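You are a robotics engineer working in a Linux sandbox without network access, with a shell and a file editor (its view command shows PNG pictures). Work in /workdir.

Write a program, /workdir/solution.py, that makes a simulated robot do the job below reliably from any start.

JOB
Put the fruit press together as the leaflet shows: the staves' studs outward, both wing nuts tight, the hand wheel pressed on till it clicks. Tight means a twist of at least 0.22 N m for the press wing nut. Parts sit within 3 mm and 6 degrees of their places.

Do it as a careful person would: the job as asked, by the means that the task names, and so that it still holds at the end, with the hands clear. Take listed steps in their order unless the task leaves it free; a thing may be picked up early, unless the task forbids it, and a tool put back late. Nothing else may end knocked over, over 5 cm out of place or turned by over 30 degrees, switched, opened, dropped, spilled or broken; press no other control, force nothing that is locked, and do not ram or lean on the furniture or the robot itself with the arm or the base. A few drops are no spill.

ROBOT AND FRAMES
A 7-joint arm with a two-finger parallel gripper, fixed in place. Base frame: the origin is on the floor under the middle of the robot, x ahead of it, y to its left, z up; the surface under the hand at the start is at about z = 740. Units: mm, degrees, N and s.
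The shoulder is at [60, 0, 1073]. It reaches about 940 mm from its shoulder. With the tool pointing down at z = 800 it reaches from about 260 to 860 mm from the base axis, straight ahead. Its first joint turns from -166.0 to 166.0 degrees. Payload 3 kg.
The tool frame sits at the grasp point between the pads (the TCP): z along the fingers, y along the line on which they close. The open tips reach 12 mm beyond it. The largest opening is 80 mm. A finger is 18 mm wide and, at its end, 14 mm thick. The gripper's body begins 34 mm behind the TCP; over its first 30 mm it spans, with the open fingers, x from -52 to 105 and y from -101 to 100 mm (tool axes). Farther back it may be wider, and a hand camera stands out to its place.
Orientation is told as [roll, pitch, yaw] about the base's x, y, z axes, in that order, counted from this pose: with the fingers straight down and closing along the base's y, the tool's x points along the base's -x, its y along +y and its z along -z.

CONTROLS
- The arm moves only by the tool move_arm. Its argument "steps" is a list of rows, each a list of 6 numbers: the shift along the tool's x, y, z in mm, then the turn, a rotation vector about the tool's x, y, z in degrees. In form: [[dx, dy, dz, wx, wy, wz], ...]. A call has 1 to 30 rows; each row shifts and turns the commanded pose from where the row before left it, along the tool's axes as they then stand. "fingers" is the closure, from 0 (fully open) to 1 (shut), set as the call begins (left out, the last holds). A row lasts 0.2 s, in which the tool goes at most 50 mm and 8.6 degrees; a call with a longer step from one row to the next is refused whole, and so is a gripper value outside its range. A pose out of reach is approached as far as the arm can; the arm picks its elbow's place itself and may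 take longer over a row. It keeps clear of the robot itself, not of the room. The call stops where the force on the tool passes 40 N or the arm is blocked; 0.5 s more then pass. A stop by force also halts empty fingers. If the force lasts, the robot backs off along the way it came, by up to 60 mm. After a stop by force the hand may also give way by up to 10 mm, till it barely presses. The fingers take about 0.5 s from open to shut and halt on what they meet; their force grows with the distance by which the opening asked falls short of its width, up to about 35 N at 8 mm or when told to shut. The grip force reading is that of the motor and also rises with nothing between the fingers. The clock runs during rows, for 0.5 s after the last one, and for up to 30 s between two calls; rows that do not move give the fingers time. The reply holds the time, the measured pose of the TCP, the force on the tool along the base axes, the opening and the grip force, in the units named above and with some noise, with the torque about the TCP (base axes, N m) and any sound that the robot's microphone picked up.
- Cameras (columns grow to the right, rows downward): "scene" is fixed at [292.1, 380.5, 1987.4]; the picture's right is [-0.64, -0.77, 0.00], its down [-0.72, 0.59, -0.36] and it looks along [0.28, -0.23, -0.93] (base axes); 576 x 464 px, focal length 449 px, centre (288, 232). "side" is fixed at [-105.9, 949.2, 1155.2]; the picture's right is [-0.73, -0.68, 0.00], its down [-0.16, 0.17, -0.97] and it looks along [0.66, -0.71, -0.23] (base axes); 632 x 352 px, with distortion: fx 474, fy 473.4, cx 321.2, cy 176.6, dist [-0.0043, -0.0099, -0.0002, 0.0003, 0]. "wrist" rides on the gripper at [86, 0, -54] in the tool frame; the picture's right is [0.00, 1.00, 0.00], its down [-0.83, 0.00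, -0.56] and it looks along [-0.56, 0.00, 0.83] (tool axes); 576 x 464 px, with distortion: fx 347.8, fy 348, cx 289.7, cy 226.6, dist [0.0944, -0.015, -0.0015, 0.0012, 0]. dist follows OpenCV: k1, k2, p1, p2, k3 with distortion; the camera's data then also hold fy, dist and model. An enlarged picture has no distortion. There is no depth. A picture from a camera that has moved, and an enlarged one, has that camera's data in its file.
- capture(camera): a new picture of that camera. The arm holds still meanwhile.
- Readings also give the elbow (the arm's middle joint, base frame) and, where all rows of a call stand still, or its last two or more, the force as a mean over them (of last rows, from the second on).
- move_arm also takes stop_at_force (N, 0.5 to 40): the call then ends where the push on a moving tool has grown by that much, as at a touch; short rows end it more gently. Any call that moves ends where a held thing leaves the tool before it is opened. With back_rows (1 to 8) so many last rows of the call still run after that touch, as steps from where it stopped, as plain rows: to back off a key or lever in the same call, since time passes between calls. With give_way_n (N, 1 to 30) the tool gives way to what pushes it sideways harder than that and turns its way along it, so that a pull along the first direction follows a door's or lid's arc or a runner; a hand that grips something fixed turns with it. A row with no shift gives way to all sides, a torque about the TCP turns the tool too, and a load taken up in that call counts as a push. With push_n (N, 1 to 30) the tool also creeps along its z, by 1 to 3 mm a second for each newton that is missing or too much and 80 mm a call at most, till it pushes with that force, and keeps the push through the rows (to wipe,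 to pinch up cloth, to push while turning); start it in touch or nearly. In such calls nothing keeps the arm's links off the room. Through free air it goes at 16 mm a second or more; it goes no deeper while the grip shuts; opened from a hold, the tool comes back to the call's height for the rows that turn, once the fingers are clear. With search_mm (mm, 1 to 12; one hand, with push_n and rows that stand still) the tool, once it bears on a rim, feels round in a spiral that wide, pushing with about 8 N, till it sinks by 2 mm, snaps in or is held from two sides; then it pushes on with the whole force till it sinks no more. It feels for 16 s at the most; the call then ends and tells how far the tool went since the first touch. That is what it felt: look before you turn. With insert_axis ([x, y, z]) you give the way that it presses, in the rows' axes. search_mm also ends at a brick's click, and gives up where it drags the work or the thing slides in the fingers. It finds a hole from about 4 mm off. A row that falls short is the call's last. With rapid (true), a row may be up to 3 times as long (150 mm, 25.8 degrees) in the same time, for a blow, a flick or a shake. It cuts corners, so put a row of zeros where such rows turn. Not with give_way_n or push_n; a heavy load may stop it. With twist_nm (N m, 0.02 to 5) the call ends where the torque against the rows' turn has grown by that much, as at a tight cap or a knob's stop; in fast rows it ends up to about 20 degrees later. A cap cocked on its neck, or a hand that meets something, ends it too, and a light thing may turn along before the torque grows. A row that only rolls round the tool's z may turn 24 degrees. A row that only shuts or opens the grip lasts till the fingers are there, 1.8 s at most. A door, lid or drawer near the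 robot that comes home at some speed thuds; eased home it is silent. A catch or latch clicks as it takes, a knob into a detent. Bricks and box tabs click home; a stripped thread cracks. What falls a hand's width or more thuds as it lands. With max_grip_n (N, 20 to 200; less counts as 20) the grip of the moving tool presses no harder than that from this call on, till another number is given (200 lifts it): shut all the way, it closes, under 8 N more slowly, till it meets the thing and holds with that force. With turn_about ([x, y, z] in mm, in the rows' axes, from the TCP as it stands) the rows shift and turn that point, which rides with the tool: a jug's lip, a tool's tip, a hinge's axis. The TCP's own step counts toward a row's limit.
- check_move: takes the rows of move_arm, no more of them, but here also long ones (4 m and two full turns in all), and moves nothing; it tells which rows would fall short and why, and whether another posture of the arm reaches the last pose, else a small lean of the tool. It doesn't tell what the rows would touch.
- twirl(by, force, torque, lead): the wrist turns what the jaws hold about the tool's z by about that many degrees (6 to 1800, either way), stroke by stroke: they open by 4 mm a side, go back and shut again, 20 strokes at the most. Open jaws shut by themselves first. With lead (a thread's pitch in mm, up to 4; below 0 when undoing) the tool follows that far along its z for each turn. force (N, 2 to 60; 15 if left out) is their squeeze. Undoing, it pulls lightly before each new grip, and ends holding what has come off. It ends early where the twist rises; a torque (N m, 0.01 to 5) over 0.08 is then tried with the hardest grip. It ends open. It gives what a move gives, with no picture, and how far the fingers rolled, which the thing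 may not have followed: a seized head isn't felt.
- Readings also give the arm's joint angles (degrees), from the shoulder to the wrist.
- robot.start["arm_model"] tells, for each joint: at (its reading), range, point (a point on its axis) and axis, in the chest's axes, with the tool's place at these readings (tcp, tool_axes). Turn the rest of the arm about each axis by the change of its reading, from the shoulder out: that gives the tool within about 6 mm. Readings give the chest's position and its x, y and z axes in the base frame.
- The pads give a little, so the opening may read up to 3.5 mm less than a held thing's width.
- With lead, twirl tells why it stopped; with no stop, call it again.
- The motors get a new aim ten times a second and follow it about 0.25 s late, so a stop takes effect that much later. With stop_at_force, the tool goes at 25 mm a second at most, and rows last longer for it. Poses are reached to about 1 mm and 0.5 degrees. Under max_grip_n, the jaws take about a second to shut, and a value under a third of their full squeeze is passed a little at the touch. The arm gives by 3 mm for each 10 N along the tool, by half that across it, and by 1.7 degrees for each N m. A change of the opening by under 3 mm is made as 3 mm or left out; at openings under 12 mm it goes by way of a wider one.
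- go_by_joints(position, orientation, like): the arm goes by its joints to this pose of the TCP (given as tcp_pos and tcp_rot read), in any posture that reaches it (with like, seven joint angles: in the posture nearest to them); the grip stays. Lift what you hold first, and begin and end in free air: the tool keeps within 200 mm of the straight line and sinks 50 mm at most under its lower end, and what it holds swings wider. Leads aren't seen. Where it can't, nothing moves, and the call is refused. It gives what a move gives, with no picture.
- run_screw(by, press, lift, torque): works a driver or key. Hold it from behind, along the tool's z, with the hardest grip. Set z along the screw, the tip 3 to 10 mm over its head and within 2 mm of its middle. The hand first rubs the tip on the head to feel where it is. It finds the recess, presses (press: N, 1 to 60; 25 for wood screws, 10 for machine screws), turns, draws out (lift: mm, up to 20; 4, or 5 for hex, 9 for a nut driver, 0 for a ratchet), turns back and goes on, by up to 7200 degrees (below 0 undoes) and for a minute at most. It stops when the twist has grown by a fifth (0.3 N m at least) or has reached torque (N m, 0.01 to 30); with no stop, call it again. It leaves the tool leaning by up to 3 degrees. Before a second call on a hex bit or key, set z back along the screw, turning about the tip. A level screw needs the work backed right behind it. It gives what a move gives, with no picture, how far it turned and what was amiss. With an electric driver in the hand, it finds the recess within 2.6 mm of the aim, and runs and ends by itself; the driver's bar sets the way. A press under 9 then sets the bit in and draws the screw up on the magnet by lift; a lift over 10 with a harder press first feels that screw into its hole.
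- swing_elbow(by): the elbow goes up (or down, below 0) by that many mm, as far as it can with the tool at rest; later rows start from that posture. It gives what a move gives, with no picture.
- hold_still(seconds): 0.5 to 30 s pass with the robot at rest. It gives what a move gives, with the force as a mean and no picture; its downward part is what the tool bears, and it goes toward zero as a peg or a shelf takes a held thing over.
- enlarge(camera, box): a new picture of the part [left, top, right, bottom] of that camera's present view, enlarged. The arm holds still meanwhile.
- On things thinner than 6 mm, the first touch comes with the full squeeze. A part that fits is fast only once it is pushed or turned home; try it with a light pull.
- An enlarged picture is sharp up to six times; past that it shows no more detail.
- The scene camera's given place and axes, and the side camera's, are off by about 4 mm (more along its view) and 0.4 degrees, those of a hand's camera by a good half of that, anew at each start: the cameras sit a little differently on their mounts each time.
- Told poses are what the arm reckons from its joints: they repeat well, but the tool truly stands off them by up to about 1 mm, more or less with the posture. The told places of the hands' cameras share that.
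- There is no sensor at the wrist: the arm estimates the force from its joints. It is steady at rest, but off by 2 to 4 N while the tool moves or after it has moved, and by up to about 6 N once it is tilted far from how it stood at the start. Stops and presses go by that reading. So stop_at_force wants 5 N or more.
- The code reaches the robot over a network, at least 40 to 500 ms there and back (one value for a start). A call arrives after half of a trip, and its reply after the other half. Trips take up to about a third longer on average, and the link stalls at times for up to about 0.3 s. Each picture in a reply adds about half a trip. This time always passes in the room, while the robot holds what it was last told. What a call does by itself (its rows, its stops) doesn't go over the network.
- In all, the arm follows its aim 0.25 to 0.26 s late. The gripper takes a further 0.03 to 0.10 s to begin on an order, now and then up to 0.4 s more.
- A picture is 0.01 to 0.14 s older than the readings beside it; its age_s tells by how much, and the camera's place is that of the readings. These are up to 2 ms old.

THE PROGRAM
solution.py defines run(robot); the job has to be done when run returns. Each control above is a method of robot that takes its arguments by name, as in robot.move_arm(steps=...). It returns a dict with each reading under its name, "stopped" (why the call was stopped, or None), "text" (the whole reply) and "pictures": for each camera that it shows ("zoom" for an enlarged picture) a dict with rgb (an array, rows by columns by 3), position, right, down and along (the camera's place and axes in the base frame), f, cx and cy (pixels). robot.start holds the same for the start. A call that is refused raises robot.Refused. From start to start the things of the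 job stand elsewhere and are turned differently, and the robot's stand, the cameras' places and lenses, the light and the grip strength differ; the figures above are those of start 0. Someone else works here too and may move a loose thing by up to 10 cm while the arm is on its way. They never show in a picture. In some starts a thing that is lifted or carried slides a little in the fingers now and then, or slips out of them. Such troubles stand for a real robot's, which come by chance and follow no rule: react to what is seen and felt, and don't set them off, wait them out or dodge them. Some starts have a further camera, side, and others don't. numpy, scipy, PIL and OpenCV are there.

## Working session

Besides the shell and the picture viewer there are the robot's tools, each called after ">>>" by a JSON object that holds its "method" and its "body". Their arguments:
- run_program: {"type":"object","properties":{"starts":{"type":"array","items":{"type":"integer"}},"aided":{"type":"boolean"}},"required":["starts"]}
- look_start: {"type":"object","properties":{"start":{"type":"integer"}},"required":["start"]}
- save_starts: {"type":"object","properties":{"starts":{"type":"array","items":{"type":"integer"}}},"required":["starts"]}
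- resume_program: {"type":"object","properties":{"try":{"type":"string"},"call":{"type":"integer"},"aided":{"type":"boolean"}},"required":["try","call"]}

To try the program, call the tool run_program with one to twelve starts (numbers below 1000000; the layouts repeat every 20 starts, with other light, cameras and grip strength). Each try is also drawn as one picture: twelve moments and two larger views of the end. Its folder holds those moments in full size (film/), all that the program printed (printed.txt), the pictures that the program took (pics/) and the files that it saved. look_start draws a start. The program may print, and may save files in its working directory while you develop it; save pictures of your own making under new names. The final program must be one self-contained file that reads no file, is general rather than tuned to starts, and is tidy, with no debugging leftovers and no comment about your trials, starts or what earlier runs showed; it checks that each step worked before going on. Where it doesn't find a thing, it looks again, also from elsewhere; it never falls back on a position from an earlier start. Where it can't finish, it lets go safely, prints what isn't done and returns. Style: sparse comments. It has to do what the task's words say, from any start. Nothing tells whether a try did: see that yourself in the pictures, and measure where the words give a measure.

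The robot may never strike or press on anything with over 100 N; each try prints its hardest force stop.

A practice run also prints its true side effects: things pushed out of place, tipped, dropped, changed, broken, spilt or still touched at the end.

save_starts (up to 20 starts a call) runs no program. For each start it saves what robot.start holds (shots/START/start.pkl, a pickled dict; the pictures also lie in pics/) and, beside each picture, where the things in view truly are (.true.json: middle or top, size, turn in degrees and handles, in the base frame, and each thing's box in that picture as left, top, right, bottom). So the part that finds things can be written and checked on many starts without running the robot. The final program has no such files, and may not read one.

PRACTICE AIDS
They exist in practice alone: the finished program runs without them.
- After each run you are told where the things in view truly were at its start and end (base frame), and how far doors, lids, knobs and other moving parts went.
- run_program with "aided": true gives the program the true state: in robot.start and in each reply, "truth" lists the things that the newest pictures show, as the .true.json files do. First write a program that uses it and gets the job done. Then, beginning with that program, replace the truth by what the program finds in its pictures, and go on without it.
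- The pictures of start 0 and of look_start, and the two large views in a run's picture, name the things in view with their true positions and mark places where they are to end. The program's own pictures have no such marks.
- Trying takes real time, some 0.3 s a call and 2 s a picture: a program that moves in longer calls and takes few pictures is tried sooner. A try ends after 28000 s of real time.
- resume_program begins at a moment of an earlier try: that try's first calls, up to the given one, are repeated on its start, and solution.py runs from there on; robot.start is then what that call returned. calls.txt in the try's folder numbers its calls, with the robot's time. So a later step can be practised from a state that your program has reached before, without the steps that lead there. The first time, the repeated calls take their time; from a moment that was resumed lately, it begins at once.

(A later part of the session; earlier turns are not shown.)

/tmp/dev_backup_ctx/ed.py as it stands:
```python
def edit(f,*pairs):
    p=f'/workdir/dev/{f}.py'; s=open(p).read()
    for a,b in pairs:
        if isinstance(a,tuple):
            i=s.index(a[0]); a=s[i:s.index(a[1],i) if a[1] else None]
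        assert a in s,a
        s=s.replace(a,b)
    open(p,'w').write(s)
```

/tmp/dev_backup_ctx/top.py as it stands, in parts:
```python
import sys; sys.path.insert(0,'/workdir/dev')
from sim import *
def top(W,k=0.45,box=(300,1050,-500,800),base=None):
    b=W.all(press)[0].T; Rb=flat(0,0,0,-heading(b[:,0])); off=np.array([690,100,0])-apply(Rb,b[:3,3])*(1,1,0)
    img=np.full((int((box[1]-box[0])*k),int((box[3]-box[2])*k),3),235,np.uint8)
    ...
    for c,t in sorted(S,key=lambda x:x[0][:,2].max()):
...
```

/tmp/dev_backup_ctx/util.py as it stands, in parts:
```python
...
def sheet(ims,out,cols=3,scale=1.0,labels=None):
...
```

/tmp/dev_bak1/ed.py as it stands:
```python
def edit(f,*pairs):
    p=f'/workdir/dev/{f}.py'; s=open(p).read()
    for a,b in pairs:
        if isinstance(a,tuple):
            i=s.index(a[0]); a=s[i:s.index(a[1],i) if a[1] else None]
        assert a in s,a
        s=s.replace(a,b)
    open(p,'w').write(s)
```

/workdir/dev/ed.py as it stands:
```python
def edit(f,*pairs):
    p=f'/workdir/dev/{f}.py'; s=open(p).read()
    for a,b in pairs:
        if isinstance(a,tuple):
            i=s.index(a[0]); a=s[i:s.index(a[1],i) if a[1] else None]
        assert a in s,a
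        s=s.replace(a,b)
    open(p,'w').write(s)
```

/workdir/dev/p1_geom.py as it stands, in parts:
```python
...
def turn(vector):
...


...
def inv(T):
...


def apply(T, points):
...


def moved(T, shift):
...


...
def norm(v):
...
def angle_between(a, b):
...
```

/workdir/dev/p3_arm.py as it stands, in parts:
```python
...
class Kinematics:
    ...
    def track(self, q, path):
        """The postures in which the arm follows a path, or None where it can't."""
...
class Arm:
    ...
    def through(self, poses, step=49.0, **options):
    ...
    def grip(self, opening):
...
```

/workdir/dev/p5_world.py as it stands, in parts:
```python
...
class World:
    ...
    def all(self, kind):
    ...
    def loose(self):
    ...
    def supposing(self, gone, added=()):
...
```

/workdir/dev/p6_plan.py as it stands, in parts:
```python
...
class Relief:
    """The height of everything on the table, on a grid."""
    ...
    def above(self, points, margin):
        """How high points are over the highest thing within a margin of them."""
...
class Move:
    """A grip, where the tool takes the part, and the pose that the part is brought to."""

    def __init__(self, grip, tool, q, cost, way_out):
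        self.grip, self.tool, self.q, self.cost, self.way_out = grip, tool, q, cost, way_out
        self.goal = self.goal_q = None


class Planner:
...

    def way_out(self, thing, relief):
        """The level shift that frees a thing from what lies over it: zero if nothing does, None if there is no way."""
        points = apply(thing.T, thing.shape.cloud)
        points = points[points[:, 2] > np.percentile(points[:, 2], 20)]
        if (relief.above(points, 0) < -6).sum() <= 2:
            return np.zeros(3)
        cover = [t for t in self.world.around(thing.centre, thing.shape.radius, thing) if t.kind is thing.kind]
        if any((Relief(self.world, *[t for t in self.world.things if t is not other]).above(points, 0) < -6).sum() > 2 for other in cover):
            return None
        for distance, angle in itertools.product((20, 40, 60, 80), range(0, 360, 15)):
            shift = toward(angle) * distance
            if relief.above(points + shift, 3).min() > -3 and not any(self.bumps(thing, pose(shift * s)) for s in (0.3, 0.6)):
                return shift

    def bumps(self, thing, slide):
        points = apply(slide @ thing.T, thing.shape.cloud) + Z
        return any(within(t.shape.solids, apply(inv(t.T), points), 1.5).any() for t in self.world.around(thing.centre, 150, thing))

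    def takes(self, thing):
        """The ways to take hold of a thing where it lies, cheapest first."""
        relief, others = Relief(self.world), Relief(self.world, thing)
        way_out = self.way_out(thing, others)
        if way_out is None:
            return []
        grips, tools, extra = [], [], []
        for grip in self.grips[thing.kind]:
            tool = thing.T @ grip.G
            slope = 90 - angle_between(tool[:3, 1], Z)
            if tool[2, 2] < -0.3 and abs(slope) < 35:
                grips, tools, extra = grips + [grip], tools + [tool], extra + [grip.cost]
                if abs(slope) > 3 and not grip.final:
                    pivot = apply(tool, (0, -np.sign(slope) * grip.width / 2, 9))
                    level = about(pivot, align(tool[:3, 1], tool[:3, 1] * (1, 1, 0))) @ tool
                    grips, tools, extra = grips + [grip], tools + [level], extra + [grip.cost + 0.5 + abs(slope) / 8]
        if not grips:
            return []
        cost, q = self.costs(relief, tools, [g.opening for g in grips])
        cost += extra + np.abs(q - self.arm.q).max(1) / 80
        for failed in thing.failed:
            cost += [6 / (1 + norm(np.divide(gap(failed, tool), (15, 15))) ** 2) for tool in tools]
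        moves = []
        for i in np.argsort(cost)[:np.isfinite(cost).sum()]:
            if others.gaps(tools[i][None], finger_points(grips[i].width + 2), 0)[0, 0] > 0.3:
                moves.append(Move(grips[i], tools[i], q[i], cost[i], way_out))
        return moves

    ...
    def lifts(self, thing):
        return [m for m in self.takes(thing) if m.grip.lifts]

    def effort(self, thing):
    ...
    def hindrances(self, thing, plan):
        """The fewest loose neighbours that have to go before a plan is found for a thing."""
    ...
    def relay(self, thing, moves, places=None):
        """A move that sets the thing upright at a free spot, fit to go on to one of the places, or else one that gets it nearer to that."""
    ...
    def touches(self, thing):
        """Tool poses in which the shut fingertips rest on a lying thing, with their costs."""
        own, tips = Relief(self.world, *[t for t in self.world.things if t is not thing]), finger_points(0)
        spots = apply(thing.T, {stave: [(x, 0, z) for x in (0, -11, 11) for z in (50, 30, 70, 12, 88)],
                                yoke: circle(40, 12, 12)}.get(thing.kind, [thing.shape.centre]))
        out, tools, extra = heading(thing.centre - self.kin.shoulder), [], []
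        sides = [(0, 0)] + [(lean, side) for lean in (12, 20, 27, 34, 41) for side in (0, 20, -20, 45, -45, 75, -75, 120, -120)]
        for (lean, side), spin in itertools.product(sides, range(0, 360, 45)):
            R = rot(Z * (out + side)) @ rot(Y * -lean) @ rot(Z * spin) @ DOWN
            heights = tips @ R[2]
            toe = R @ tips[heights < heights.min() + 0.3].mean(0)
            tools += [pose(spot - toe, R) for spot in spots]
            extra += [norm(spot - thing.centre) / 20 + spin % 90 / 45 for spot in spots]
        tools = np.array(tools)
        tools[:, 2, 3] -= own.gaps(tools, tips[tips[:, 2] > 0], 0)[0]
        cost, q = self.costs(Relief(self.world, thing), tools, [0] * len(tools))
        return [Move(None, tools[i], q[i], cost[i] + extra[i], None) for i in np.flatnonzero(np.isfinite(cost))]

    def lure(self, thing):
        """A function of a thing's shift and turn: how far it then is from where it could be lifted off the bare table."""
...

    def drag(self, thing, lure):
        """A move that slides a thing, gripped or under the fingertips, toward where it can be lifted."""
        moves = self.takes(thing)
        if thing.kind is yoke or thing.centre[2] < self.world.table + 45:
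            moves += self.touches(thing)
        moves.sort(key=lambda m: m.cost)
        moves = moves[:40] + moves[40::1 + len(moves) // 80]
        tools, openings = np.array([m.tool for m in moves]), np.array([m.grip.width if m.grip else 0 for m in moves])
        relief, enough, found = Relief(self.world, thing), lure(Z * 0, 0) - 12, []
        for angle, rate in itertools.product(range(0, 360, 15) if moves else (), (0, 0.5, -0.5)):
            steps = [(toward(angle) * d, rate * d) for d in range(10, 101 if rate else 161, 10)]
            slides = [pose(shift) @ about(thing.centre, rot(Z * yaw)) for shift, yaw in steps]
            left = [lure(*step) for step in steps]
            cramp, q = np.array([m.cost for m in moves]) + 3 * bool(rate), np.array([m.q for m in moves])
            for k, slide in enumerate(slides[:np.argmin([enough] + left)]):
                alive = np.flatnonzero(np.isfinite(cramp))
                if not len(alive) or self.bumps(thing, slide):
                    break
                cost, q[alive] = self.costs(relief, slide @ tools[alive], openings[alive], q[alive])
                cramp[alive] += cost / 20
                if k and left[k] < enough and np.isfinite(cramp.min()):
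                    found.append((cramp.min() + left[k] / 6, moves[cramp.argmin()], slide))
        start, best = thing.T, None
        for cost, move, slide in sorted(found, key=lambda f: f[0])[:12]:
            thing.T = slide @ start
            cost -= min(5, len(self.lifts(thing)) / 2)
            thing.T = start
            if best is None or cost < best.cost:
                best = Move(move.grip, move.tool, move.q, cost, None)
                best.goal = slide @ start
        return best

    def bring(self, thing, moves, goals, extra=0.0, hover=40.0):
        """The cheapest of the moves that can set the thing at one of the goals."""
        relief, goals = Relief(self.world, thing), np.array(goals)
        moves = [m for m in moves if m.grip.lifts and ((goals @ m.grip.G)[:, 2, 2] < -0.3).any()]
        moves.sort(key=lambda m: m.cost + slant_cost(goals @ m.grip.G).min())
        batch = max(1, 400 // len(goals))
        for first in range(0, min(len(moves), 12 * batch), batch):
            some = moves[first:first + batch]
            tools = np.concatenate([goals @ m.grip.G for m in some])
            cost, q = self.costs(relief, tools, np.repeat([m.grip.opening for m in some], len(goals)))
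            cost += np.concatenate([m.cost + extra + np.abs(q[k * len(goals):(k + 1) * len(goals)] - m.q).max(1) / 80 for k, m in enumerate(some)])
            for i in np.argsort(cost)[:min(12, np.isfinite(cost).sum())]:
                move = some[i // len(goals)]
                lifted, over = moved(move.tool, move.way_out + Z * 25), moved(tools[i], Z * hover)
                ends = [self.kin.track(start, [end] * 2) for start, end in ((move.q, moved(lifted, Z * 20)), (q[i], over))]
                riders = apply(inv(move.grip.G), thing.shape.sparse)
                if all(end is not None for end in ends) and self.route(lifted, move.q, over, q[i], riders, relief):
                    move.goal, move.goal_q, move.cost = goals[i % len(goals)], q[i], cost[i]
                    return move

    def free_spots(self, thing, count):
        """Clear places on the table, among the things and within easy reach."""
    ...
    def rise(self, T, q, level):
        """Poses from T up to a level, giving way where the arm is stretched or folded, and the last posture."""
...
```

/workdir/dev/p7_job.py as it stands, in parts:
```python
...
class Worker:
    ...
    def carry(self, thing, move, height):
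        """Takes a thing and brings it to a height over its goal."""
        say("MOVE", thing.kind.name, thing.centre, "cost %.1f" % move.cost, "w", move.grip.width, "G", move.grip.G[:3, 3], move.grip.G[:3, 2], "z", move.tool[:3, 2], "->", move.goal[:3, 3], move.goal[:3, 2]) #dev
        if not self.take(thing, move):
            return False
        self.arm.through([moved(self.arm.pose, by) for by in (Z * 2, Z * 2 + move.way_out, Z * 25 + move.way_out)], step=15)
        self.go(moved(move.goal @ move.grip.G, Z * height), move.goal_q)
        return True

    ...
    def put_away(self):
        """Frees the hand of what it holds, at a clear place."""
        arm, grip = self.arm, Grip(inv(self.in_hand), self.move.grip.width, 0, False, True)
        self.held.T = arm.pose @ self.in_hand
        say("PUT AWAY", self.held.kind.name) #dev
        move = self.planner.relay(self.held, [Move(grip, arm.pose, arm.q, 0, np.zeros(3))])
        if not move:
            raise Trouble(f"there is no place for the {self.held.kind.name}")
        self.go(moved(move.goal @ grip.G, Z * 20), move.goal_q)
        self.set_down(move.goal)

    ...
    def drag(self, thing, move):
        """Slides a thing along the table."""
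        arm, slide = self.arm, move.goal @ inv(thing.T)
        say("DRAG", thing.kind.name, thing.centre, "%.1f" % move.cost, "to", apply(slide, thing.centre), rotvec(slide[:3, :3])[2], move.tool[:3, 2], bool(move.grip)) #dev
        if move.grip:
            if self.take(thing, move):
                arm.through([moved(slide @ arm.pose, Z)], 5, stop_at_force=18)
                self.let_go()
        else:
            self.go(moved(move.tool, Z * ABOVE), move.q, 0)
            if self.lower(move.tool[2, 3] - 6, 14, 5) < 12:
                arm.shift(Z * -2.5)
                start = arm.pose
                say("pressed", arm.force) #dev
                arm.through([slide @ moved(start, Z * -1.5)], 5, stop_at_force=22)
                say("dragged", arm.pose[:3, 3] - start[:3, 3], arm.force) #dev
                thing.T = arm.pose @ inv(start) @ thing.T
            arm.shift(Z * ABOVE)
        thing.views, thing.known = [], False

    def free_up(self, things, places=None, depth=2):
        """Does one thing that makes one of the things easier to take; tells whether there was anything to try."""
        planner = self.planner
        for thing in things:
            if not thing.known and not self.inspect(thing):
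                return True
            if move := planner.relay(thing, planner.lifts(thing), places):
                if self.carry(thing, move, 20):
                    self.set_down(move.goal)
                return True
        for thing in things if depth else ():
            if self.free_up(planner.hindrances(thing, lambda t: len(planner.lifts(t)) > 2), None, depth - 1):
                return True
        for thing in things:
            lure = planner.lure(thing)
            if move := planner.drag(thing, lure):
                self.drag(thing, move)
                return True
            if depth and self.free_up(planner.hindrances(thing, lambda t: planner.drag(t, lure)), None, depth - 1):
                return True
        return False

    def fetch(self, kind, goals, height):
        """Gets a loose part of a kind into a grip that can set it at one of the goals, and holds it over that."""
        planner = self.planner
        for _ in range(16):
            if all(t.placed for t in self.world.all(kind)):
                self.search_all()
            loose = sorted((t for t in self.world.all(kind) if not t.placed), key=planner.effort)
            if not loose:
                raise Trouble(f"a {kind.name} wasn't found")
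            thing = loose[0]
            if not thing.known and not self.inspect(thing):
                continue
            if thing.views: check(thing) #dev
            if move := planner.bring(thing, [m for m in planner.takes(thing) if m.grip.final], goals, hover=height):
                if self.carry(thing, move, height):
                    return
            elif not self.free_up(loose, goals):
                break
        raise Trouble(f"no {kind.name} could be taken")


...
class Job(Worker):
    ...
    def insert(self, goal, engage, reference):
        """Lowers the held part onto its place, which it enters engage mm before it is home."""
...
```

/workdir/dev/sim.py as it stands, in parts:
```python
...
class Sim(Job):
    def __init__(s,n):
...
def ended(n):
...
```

```bash
cd /workdir; tail -1 /tmp/s1.txt | cut -c1-200; grep "^1 " /tmp/s0.txt | cut -c100-; cat > /tmp/e9.py <<'E'
import sys; sys.path.insert(0,'/workdir/dev')
from ed import edit
edit('p7_job',("            arm.through([centre @ turn(Z * -102)], step=5)\n",""),
("found += [thing] * (len(self.planner.lifts(thing)) < 3)","found += [thing] * (thing.dragged or len(self.planner.lifts(thing)) < 4)"),
("        thing.views, thing.known = [], False\n\n    def free_up","        thing.views, thing.known, thing.dragged = [], False, True\n\n    def free_up"),
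("        thing.known = angle_between(thing.T[:3, 2], Z) < 5\n","        thing.known, thing.dragged = angle_between(thing.T[:3, 2], Z) < 5, False\n"))
edit('p5_world',("self.placed, self.known, self.views, self.failed = False, False, [], []","self.placed = self.known = self.dragged = False\n        self.views, self.failed = [], []"))
edit('sim',("thing.T=move.goal; thing.known=False","thing.T=move.goal; thing.known=False; thing.dragged=True"))
E
python3 /tmp/e9.py; cat > /tmp/k7.py <<'E'
import sys; sys.path.insert(0,'/workdir/dev')
from top import *
s=ended(1); P=s.planner; W=s.world
sheet([top(W,0.9,(550,1000,-100,600))],'/tmp/a.png',1,1,[1])
W.things=[t for t in W.things if not t.placed]
t=[t for t in W.loose() if t.kind is stave][0]; lure=P.lure(t); print(apply(inv(s.base),t.centre),len(P.lifts(t)),len(P.touches(t)))
for yaw in (-25,0,25): print(np.array([[lure(np.array([x,y,0.]),yaw) for y in range(160,-161,-20)] for x in range(60,-61,-20)]).round().astype(int))
with W.supposing([u for u in W.loose() if u is not t]): m=P.drag(t,lure); print(len(P.lifts(t)),m and (m.goal-t.T)[:3,3])
E
OMP_NUM_THREADS=1 python3 /tmp/k7.py
```

```text
18 OK 54s moves 34 drags 1 L 4 : yok(825,169)13>(365,394) sle(698,277)6>(540,469) DRAGt stave(929,19)+(-63,63,0) | rin(477,-342)2* sta(498,204)10>(464,-282) sta(465,-280)2* sta(570,-47)3>(430,-245)L s
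ave(807,70)+(18,67,0) | rin(625,-226)2* sta(606,326)6* sta(586,438)8>(340,-405) sta(342,-404)4* sta(566,472)8>(340,-405) sta(342,-404)2* sta(689,165)13>(340,-404) sta(342,-404)3* sta(415,319)5>(417,344) sta(416,345)3* sta(744,396)5>(366,345)L sta(416,345)6>(417,344) sta(416,345)4* sta(407,136)8>(417,344) sta(416,345)3* DRAGt stave(825,137)+(20,0,0)
[154.18 136.36   5.67] 44 223
[[275 237 203 143 139  81  61  52  50  47  45  45  52  60  68  75  80]
 [215 207 169 137 123  72  52  32  30  27  25  25  32  40  60  55  65]
 [155 147 143 101  92  55  55  40  35  21  21  24  30  32  40  55  45]
 [ 95  87  85  92  32  35  55  60  50  41  35  30  28  40  55  40  40]
 [ 35  27  25  32  32  40  55  55  45  61  55  50  48  55  55  60  60]
 [ 32  28  27  28  27  30  45 105 105 114 115 110 108 115 115 120 120]
 [ 35  28  32  30  30  35  95 114 165 174 175 170 168 175 175 180 180]]
[[247 238 230 186 138  90  81  79  80  80  79  79  83  90  97 100  95]
 [187 178 170 165 118  70  61  59  60  63  67  75  75  84  80  80  75]
 [127 118 110 105  98  50  41  39  40  43  47  55  55  64  60  60  55]
 [ 74  58  50  45  45  30  21  19  20  23  27  35  35  45  40  40  35]
 [ 65  45  30  27  25  25  27  27  30  43  47  55  55  64  60  60  55]
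 [ 65  45  32  27  25  27  87  87  90  98 107 115 115 124 120 120 115]
 [ 48  40  32  27  27  28  88 124 137 143 167 175 175 184 180 180 175]]
[[276 233 218 205 162 113 105 103  92  84  75  75  84  92 105 113  93]
 [216 207 164 150 142  93  85  83  75  64  55  55  64  76  95  95  88]
 [156 147 143  96  82  73  65  63  55  48  35  35  55  75  75  75  68]
 [143  87  84  80  68  53  45  43  35  28  35  55  64  55  55  55  55]
 [ 86  84  80  61  51  40  25  23  40  48  55  55  55  55  55  55  45]
 [ 82  85  72  52  32  23  27  40  45 105 115 115 115 115 115 114 105]
 [ 82  82  65  45  40  24  84  95 105 114 174 175 175 175 175 174 165]]
63 None
```

```bash
cd /workdir; export OMP_NUM_THREADS=1; (python3 dev/sim.py 1 2 8 16 4 > /tmp/s0.txt 2>&1 & python3 dev/sim.py 19 14 > /tmp/s1.txt 2>&1; wait); cat /tmp/s0.txt /tmp/s1.txt | uniq -c | cut -c6- | cut -d'|' -f1 | cut -c1-430
```

```text
 1 1 FAIL stave 8: no stave could be taken 59s moves 19 drags 2 L 1 : sle(716,237)5>(340,520) DRAGt stave(807,70)+(18,67,0) 
 1 2 OK 38s moves 29 drags 1 L 1 : sta(700,188)8>(305,531)L DRAGt stave(914,125)+(-40,0,20) sta(874,125)28 !track>(343,-454) 
 1 8 OK 49s moves 34 drags 1 L 6 : DRAGt yoke(956,120)+(-40,-69,0) yok(916,51)14>(364,-405) 
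 1 16 OK 45s moves 31 drags 2 L 3 : DRAGt stave(859,42)+(0,-50,-24) sta(859,-7)7>(442,-379)L 
 1 4 OK 57s moves 33 drags 2 L 3 : sle(716,437)6>(340,569) DRAGt stave(806,152)+(35,-60,0) sta(841,91)9>(355,-344)L DRAGt stave(858,215)+(-20,34,0) sta(838,250)9>(565,-455)L 
 1 19 OK 159s moves 40 drags 10 L 2 : DRAGt stave(895,252)+(-42,42,0) DRAGt stave(679,353)+(-50,0,0) DRAGt stave(852,294)+(0,20,-10) sta(546,353)21>(305,479)L DRAGt stave(852,314)+(-20,34,0) DRAGt stave(629,353)+(-160,0,0) sta(469,353)8>(413,-356) DRAGt stave(583,688)+(-154,-41,0) sta(429,647)7>(342,619) 
 1 14 OK 83s moves 33 drags 3 L 2 : sle(717,435)6>(340,619) DRAGt stave(817,435)+(-10,-17,0) DRAGt stave(678,276)+(20,0,0) sle(717,335)6>(339,-455) sta(698,276)10>(514,-428) DRAGt stave(807,418)+(0,-50,25) sta(807,368)14>(340,494)L 
```

```bash
cd /workdir; cat > /tmp/k7.py <<'E'
import sys; sys.path.insert(0,'/workdir/dev')
from top import *
s=ended(1); P=s.planner; W=s.world
W.things=[t for t in W.things if not t.placed]
t=[t for t in W.loose() if t.kind is stave][0]; M=P.lifts(t); print(t.T.round(2),len(M),P.relay(t,M))
for m in M[::6]:
    lifted=moved(m.tool,Z*25); print(round(m.cost,1),m.tool[:3,2],m.q.round(),P.kin.track(m.q,[moved(lifted,Z*20)]*2) is not None,[x[:3,3].round().tolist() for x in P.rise(lifted,m.q,1100)[0]][:5],P.rise(lifted,m.q,1100)[1].round())
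s=ended(19); P=s.planner
s=Sim(19); P=s.planner; y=s.world.all(yoke)[0]; M=P.lifts(y); print(len(M),P.relay(y,M),P.free_spots(y,4))
E
OMP_NUM_THREADS=1 python3 /tmp/k7.py
```

```text
[[ -1.    -0.05  -0.04 847.51]
 [  0.04  -0.04  -1.   187.91]
 [  0.05  -1.     0.05 745.98]
 [  0.     0.     0.     1.  ]] 44 None
3.8 [-0.03  0.3  -0.95] [  5.  79.   0.  37.  19.  66. -90.] True [[846.0, 127.0, 783.0], [846.0, 127.0, 818.0], [846.0, 127.0, 853.0], [846.0, 127.0, 888.0], [846.0, 127.0, 923.0]] [  5.  45.  -1.  48.  18.  87. -84.]
5.5 [-0.04  0.13 -0.99] [  6.  79.   0.  36.   8.  67. -85.] True [[845.0, 104.0, 783.0], [845.0, 104.0, 818.0], [845.0, 104.0, 853.0], [845.0, 104.0, 888.0], [845.0, 104.0, 923.0]] [  6.  47.  -0.  43.   8.  91. -82.]
6.9 [-0.04  0.13 -0.99] [  7.  80.   0.  33.   8.  68. -84.] True [[845.0, 116.0, 785.0], [845.0, 116.0, 820.0], [845.0, 116.0, 855.0], [845.0, 116.0, 890.0], [845.0, 116.0, 925.0]] [  7.  49.  -0.  41.   8.  92. -81.]
7.6 [-0.03  0.3  -0.95] [ 5. 78.  0. 39. 19. 65. 89.] True [[845.0, 115.0, 783.0], [845.0, 115.0, 818.0], [845.0, 115.0, 853.0], [845.0, 115.0, 888.0], [845.0, 115.0, 923.0]] [ 4. 45. -1. 49. 18. 87. 95.]
9.4 [-0.02  0.46 -0.89] [  3.  77.   0.  41.  30.  65. -98.] True [[845.0, 114.0, 786.0], [845.0, 114.0, 821.0], [845.0, 114.0, 856.0], [845.0, 114.0, 891.0], [845.0, 114.0, 926.0]] [  2.  48.  -1.  44.  28.  89. -87.]
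11.7 [-0.02  0.46 -0.89] [ 3. 77.  0. 41. 30. 65. 82.] True [[845.0, 114.0, 786.0], [845.0, 114.0, 821.0], [845.0, 114.0, 856.0], [845.0, 114.0, 891.0], [845.0, 114.0, 926.0]] [ 2. 48. -1. 44. 28. 89. 93.]
14.6 [-0.03  0.3  -0.95] [ 4. 76.  0. 41. 19. 65. 88.] True [[845.0, 103.0, 789.0], [845.0, 103.0, 824.0], [845.0, 103.0, 859.0], [845.0, 103.0, 894.0], [845.0, 103.0, 929.0]] [ 3. 45. -1. 49. 18. 88. 94.]
19.4 [-0.02  0.46 -0.89] [ 3. 77.  0. 41. 30. 66. 82.] True [[845.0, 114.0, 789.0], [845.0, 114.0, 824.0], [845.0, 114.0, 859.0], [845.0, 114.0, 894.0], [845.0, 114.0, 929.0]] [ 2. 48. -1. 44. 28. 89. 93.]
2 <lib.Move object at 0x7f93d76aa9d0> [(array([ 415.24, -355.38,  740.82]), np.float64(9.199474239271328)), (array([340.44, 444.64, 739.97]), np.float64(10.435853313182063)), (array([340.47, 544.64, 739.85]), np.float64(11.31495250901892)), (array([ 515.24, -355.41,  740.75]), np.float64(11.745141234793303))]
```

```bash
cd /workdir; cat > /tmp/e10.py <<'E'
import sys; sys.path.insert(0,'/workdir/dev')
from ed import edit
edit('p6_plan',
(('    def way_out(self','    def bumps('),''),
(('        way_out = self.way_out(thing, others)','        grips, tools, extra = [], [], []'),''),
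('moves.append(Move(grips[i], tools[i], q[i], cost[i], way_out))','moves.append(Move(grips[i], tools[i], q[i], cost[i]))'),
('''    def __init__(self, grip, tool, q, cost, way_out):
        self.grip, self.tool, self.q, self.cost, self.way_out = grip, tool, q, cost, way_out
        self.goal = self.goal_q = None''','''    def __init__(self, grip, tool, q, cost, goal=None):
        self.grip, self.tool, self.q, self.cost = grip, tool, q, cost
        self.goal, self.goal_q = goal, None'''),
('''        return [m for m in self.takes(thing) if m.grip.lifts]
''','''        """The takes that can lift a thing: none if something lies over it."""
        points = apply(thing.T, thing.shape.cloud)
        covered = (Relief(self.world, thing).above(points[points[:, 2] > np.percentile(points[:, 2], 20)], 0) < -6).sum() > 6
        return [] if covered else [m for m in self.takes(thing) if m.grip.lifts]
'''),
('cost[i] + extra[i], None) for i','cost[i] + extra[i]) for i'),
('moved(move.tool, move.way_out + Z * 25)','moved(move.tool, Z * 25)'),
('if m.grip.lifts and ((goals @','if ((goals @'),
('''                best = Move(move.grip, move.tool, move.q, cost, None)
                best.goal = slide @ start''','''                best = Move(move.grip, move.tool, move.q, cost, slide @ start)'''),
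('    def drag(self, thing, lure):\n        """A move that slides a thing, gripped or under the fingertips, toward where it can be lifted."""',
 '    def drag(self, thing, lure, gain=12):\n        """A move that slides a thing, gripped or under the fingertips, by some gain toward where it can be lifted."""'),
('lure(Z * 0, 0) - 12, []','lure(Z * 0, 0) - gain, []'),
('''            left = [lure(*step) for step in steps]
''','''            left = np.array([lure(shift, yaw) + sum(np.maximum(0, 60 - 2 * norm(place - thing.centre - shift)) for place in thing.trail) for shift, yaw in steps])
            left[:1 if gain > 0 else 3] = np.inf
'''),
('''            for k, slide in enumerate(slides[:np.argmin([enough] + left)]):''','''            for k, slide in enumerate(slides[:np.argmin([enough, *left])]):'''),
('if k and left[k] < enough and','if left[k] < enough and'),
)
edit('p5_world',("self.placed = self.known = self.dragged = False\n        self.views, self.failed = [], []","self.placed = self.known = False\n        self.views, self.failed, self.trail = [], [], []"))
edit('p7_job',
("        thing.views, thing.known, thing.dragged = [], False, True\n","        thing.views, thing.known = [], False\n"),
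("        arm, slide = self.arm, move.goal @ inv(thing.T)\n","        arm, slide = self.arm, move.goal @ inv(thing.T)\n        thing.trail.append(thing.centre)\n"),
("thing.known, thing.dragged = angle_between(thing.T[:3, 2], Z) < 5, False","thing.known, thing.trail = angle_between(thing.T[:3, 2], Z) < 5, []"),
("(thing.dragged or len(","(bool(thing.trail) or len("),
("        self.arm.through([moved(self.arm.pose, by) for by in (Z * 2, Z * 2 + move.way_out, Z * 25 + move.way_out)], step=15)\n","        self.arm.through([moved(self.arm.pose, Z * 2), moved(self.arm.pose, Z * 25)], step=15)\n"),
("[Move(grip, arm.pose, arm.q, 0, np.zeros(3))]","[Move(grip, arm.pose, arm.q, 0)]"),
("[m for m in planner.takes(thing) if m.grip.final]","[m for m in planner.lifts(thing) if m.grip.final]"),
(("        for thing in things if depth else ():","    def fetch("),
'''        for thing in things if depth else ():
            if self.free_up(planner.hindrances(thing, lambda t: planner.relay(t, planner.lifts(t))), None, depth - 1):
                return True
        for thing in things:
            lure = planner.lure(thing)
            move = planner.drag(thing, lure)
            if not move and depth and self.free_up(planner.hindrances(thing, lambda t: planner.drag(t, lure)), None, depth - 1):
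                return True
            if move := move or len(thing.trail) < 12 and planner.drag(thing, lure, -50):
                self.drag(thing, move)
                return True
        return False

'''))
edit('sim',("thing.T=move.goal; thing.known=False; thing.dragged=True","thing.trail.append(thing.centre); thing.T=move.goal; thing.known=False"))
E
python3 /tmp/e10.py; export OMP_NUM_THREADS=1; (timeout 570 python3 dev/sim.py 1 5 12 7 16 > /tmp/s0.txt 2>&1 & timeout 570 python3 dev/sim.py 19 9 14 > /tmp/s1.txt 2>&1; wait); cat /tmp/s0.txt /tmp/s1.txt | uniq -c | cut -c6- | cut -d'|' -f1 | cut -c1-530
```

```text
 1 1 OK 55s moves 30 drags 1 L 1 : sle(716,237)5>(340,520) DRAGt stave(807,70)+(18,67,0) yok(826,272)14>(342,-579) sta(825,137)11>(344,-354) 
 1 5 OK 94s moves 36 drags 3 L 5 : sta(854,89)11>(354,-344)L sle(691,461)6>(340,620) DRAGt stave(628,210)+(-144,38,0) sta(483,249)10>(388,296) DRAGt stave(555,193)+(-80,0,0) sta(475,193)30>(565,-182) DRAGt stave(733,362)+(15,-25,0) sta(748,336)9>(615,-454)L 
 1 12 OK 56s moves 31 drags 1 L 2 : sta(824,105)5>(390,419)L DRAGt stave(579,260)+(-86,-50,-49) sta(493,210)22>(417,-354) 
 1 7 OK 37s moves 30 drags 0 L 4 : 
 1 16 OK 45s moves 31 drags 1 L 4 : DRAGt stave(859,42)+(0,-50,-24) sta(859,-7)7>(442,-379)L 
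 1 19 OK 147s moves 35 drags 7 L 2 : DRAGt stave(895,252)+(-42,42,0) DRAGt stave(679,353)+(-50,0,0) DRAGt stave(852,294)+(0,20,-10) sta(546,353)21>(305,479)L DRAGt stave(852,314)+(-20,34,0) DRAGt stave(629,353)+(-160,0,0) sta(469,353)8>(413,-356) DRAGt stave(832,349)+(35,-35,-25) sta(868,314)20>(340,621) DRAGt stave(583,688)+(-112,-65,0) sta(471,623)12>(541,-182) 
 1 9 OK 81s moves 33 drags 3 L 2 : sta(873,222)17>(466,-230)L DRAGt stave(728,309)+(17,10,0) DRAGt stave(552,469)+(-115,31,0) sta(436,500)8>(415,-102) DRAGt stave(745,319)+(25,15,0) yok(826,420)17>(341,-405) sta(771,334)19>(541,-429)L 
 1 14 OK 107s moves 33 drags 3 L 2 : sle(717,435)6>(340,619) DRAGt stave(817,435)+(-10,-17,0) DRAGt stave(678,276)+(20,0,0) sle(717,335)6>(339,-455) sta(698,276)10>(514,-428) DRAGt stave(807,418)+(0,-50,25) sta(807,368)14>(340,494)L 
```

```bash
cd /workdir; ls; ls dev; wc -l dev/p*.py; cat dev/build.py; cat dev/d_base.py; cat dev/lg.sh
```

```text
dev
pics
runs
shots
solution.py
start0
arm0.py
build.py
d_a.py
d_b.py
d_base.py
d_c.py
d_e.py
d_p.py
ed.py
lg.sh
lib.py
lib0.py
meas1.py
meas2.py
meas3.py
meas4.py
measure.py
mkworlds.py
mont.py
ori.py
p1_geom.py
p2_parts.py
p2_shape.py
p3_arm.py
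p4_view.py
p5_world.py
p6_plan.py
p7_job.py
pp.py
pp2.py
sim.py
sv.py
t_collect.py
t_touch.py
top.py
util.py
worlds0.pkl
worlds1.pkl
   91 dev/p1_geom.py
   54 dev/p2_parts.py
  134 dev/p2_shape.py
  159 dev/p3_arm.py
  253 dev/p4_view.py
  166 dev/p5_world.py
  396 dev/p6_plan.py
  499 dev/p7_job.py
    6 dev/pp.py
   11 dev/pp2.py
 1769 total
import sys,re
P=['p1_geom','p2_shape','p2_parts','p3_arm','p4_view','p5_world','p6_plan','p7_job']
src='\n\n\n'.join(open(f'/workdir/dev/{n}.py').read().strip('\n') for n in P)+'\n'
if sys.argv[1:]==['final']:
    src=''.join(l for l in src.splitlines(True) if not l.rstrip().endswith('#dev'))
else:
    for n in ['d_base']+sys.argv[1:]: src+='\n'+open(f'/workdir/dev/{n}.py').read()
compile(src,'solution.py','exec'); open('/workdir/solution.py','w').write(src); print(len(src.splitlines()),'lines')

# ---- dev
import time, pickle, traceback, os
np.set_printoptions(precision=1, suppress=True, linewidth=200)
class Dev: out=None; t0=time.time(); calls=0; clock=0; truth=[]; npic=0; ck=0
def say(*x):
    if Dev.out: print('%.0f c%d p%d'%(Dev.clock,Dev.calls,Dev.npic),*['%.2f'%v if isinstance(v,float) else v for v in x],file=Dev.out,flush=True)
def check(thing):
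    c=[t for t in Dev.truth if t['name'].endswith(thing.kind.name)]
    if c:
        t=min(c,key=lambda t:norm(t['centre']-thing.centre))
        say('   truth',thing.kind.name,'err',thing.centre-t['centre'],'tilt %.1f/%s'%(angle_between(thing.T[:3,2],Z),t['tilt']),'yaw %.1f'%wrap(heading(thing.T[:3,0])+180-t['yaw']))
def checkpoint(job):
    Dev.ck+=1
    st=dict(things=[(t.kind.name,t.T,t.placed) for t in job.world.things],error=job.camera.error,table=job.camera.table,start=Dev.start,calls=Dev.calls,q=job.arm.q,pose=job.arm.pose)
    pickle.dump(st,open('ck%d.pkl'%Dev.calls,'wb')); say('CHECKPOINT',Dev.calls)
class Proxy:
    def __init__(s,r,start=None): s.r=r; s.start=start or r.start; s.Refused=r.Refused; Dev.start={k:(v if k!='pictures' else {'wrist':v['wrist'],'scene':v['scene']}) for k,v in s.start.items()}
    def __getattr__(s,n):
        f=getattr(s.r,n)
        def g(**k):
            d=f(**k); Dev.calls+=1; Dev.clock=d.get('clock',Dev.clock)
            if d.get('pictures'): Dev.npic+=1; t=d.get('truth',[]); Dev.truth=t['things'] if isinstance(t,dict) else t
            extra=[l for l in d['text'].split('\n') if l.split(':')[0] not in ('clock','tcp_pos','tcp_rot','force','wrist_torque','opening','gripper_force','joint angles','elbow','chest position','chest axes','mean force','truth',"joints allow a turn about the tool's z of") and not d.get('pictures')]
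            extra=[l for l in extra if 'changed by as much as was asked' not in l and 'so far' not in l]
            if extra: say('   TEXT',n,' / '.join(extra)[:260])
            return d
        return g
def restore(robot,path):
    st=pickle.load(open(path,'rb')); job=Job(Proxy(robot,st['start'])); K={k.name:k for k in LOOSE+[press,rack,leaflet,basket]}
    for n,T,placed in st['things']: job.world.things.append(Thing(K[n],T)); job.world.things[-1].placed=placed
    job.camera.error,job.camera.table=st['error'],st['table']
    job.arm.note(robot.start); Dev.calls=st['calls']; return job
_run=run
def run(robot):
    Dev.out=open('log.txt','w'); Dev.t0=time.time()
    try: main(robot)
    except Exception: say('EXC',traceback.format_exc()); print('EXC',traceback.format_exc()[-300:])
    say('END',time.time()-Dev.t0)
def main(robot): _run(Proxy(robot))
#!/bin/bash
# lg.sh RUN from to [pattern]: log lines between two call numbers
awk -v a=$2 -v b=$3 '{c=substr($2,2)+0; if(c>=a&&c<=b)print}' /workdir/runs/$1/log.txt | grep -v "home\|CHECKP\|orient\|TEXT move_arm stops so far: [0-9]*, the hardest at [0-9]* N$" | grep "${4:-.}" | tr -s ' ' | cut -c1-${W:-190} | head -${N:-45}
```

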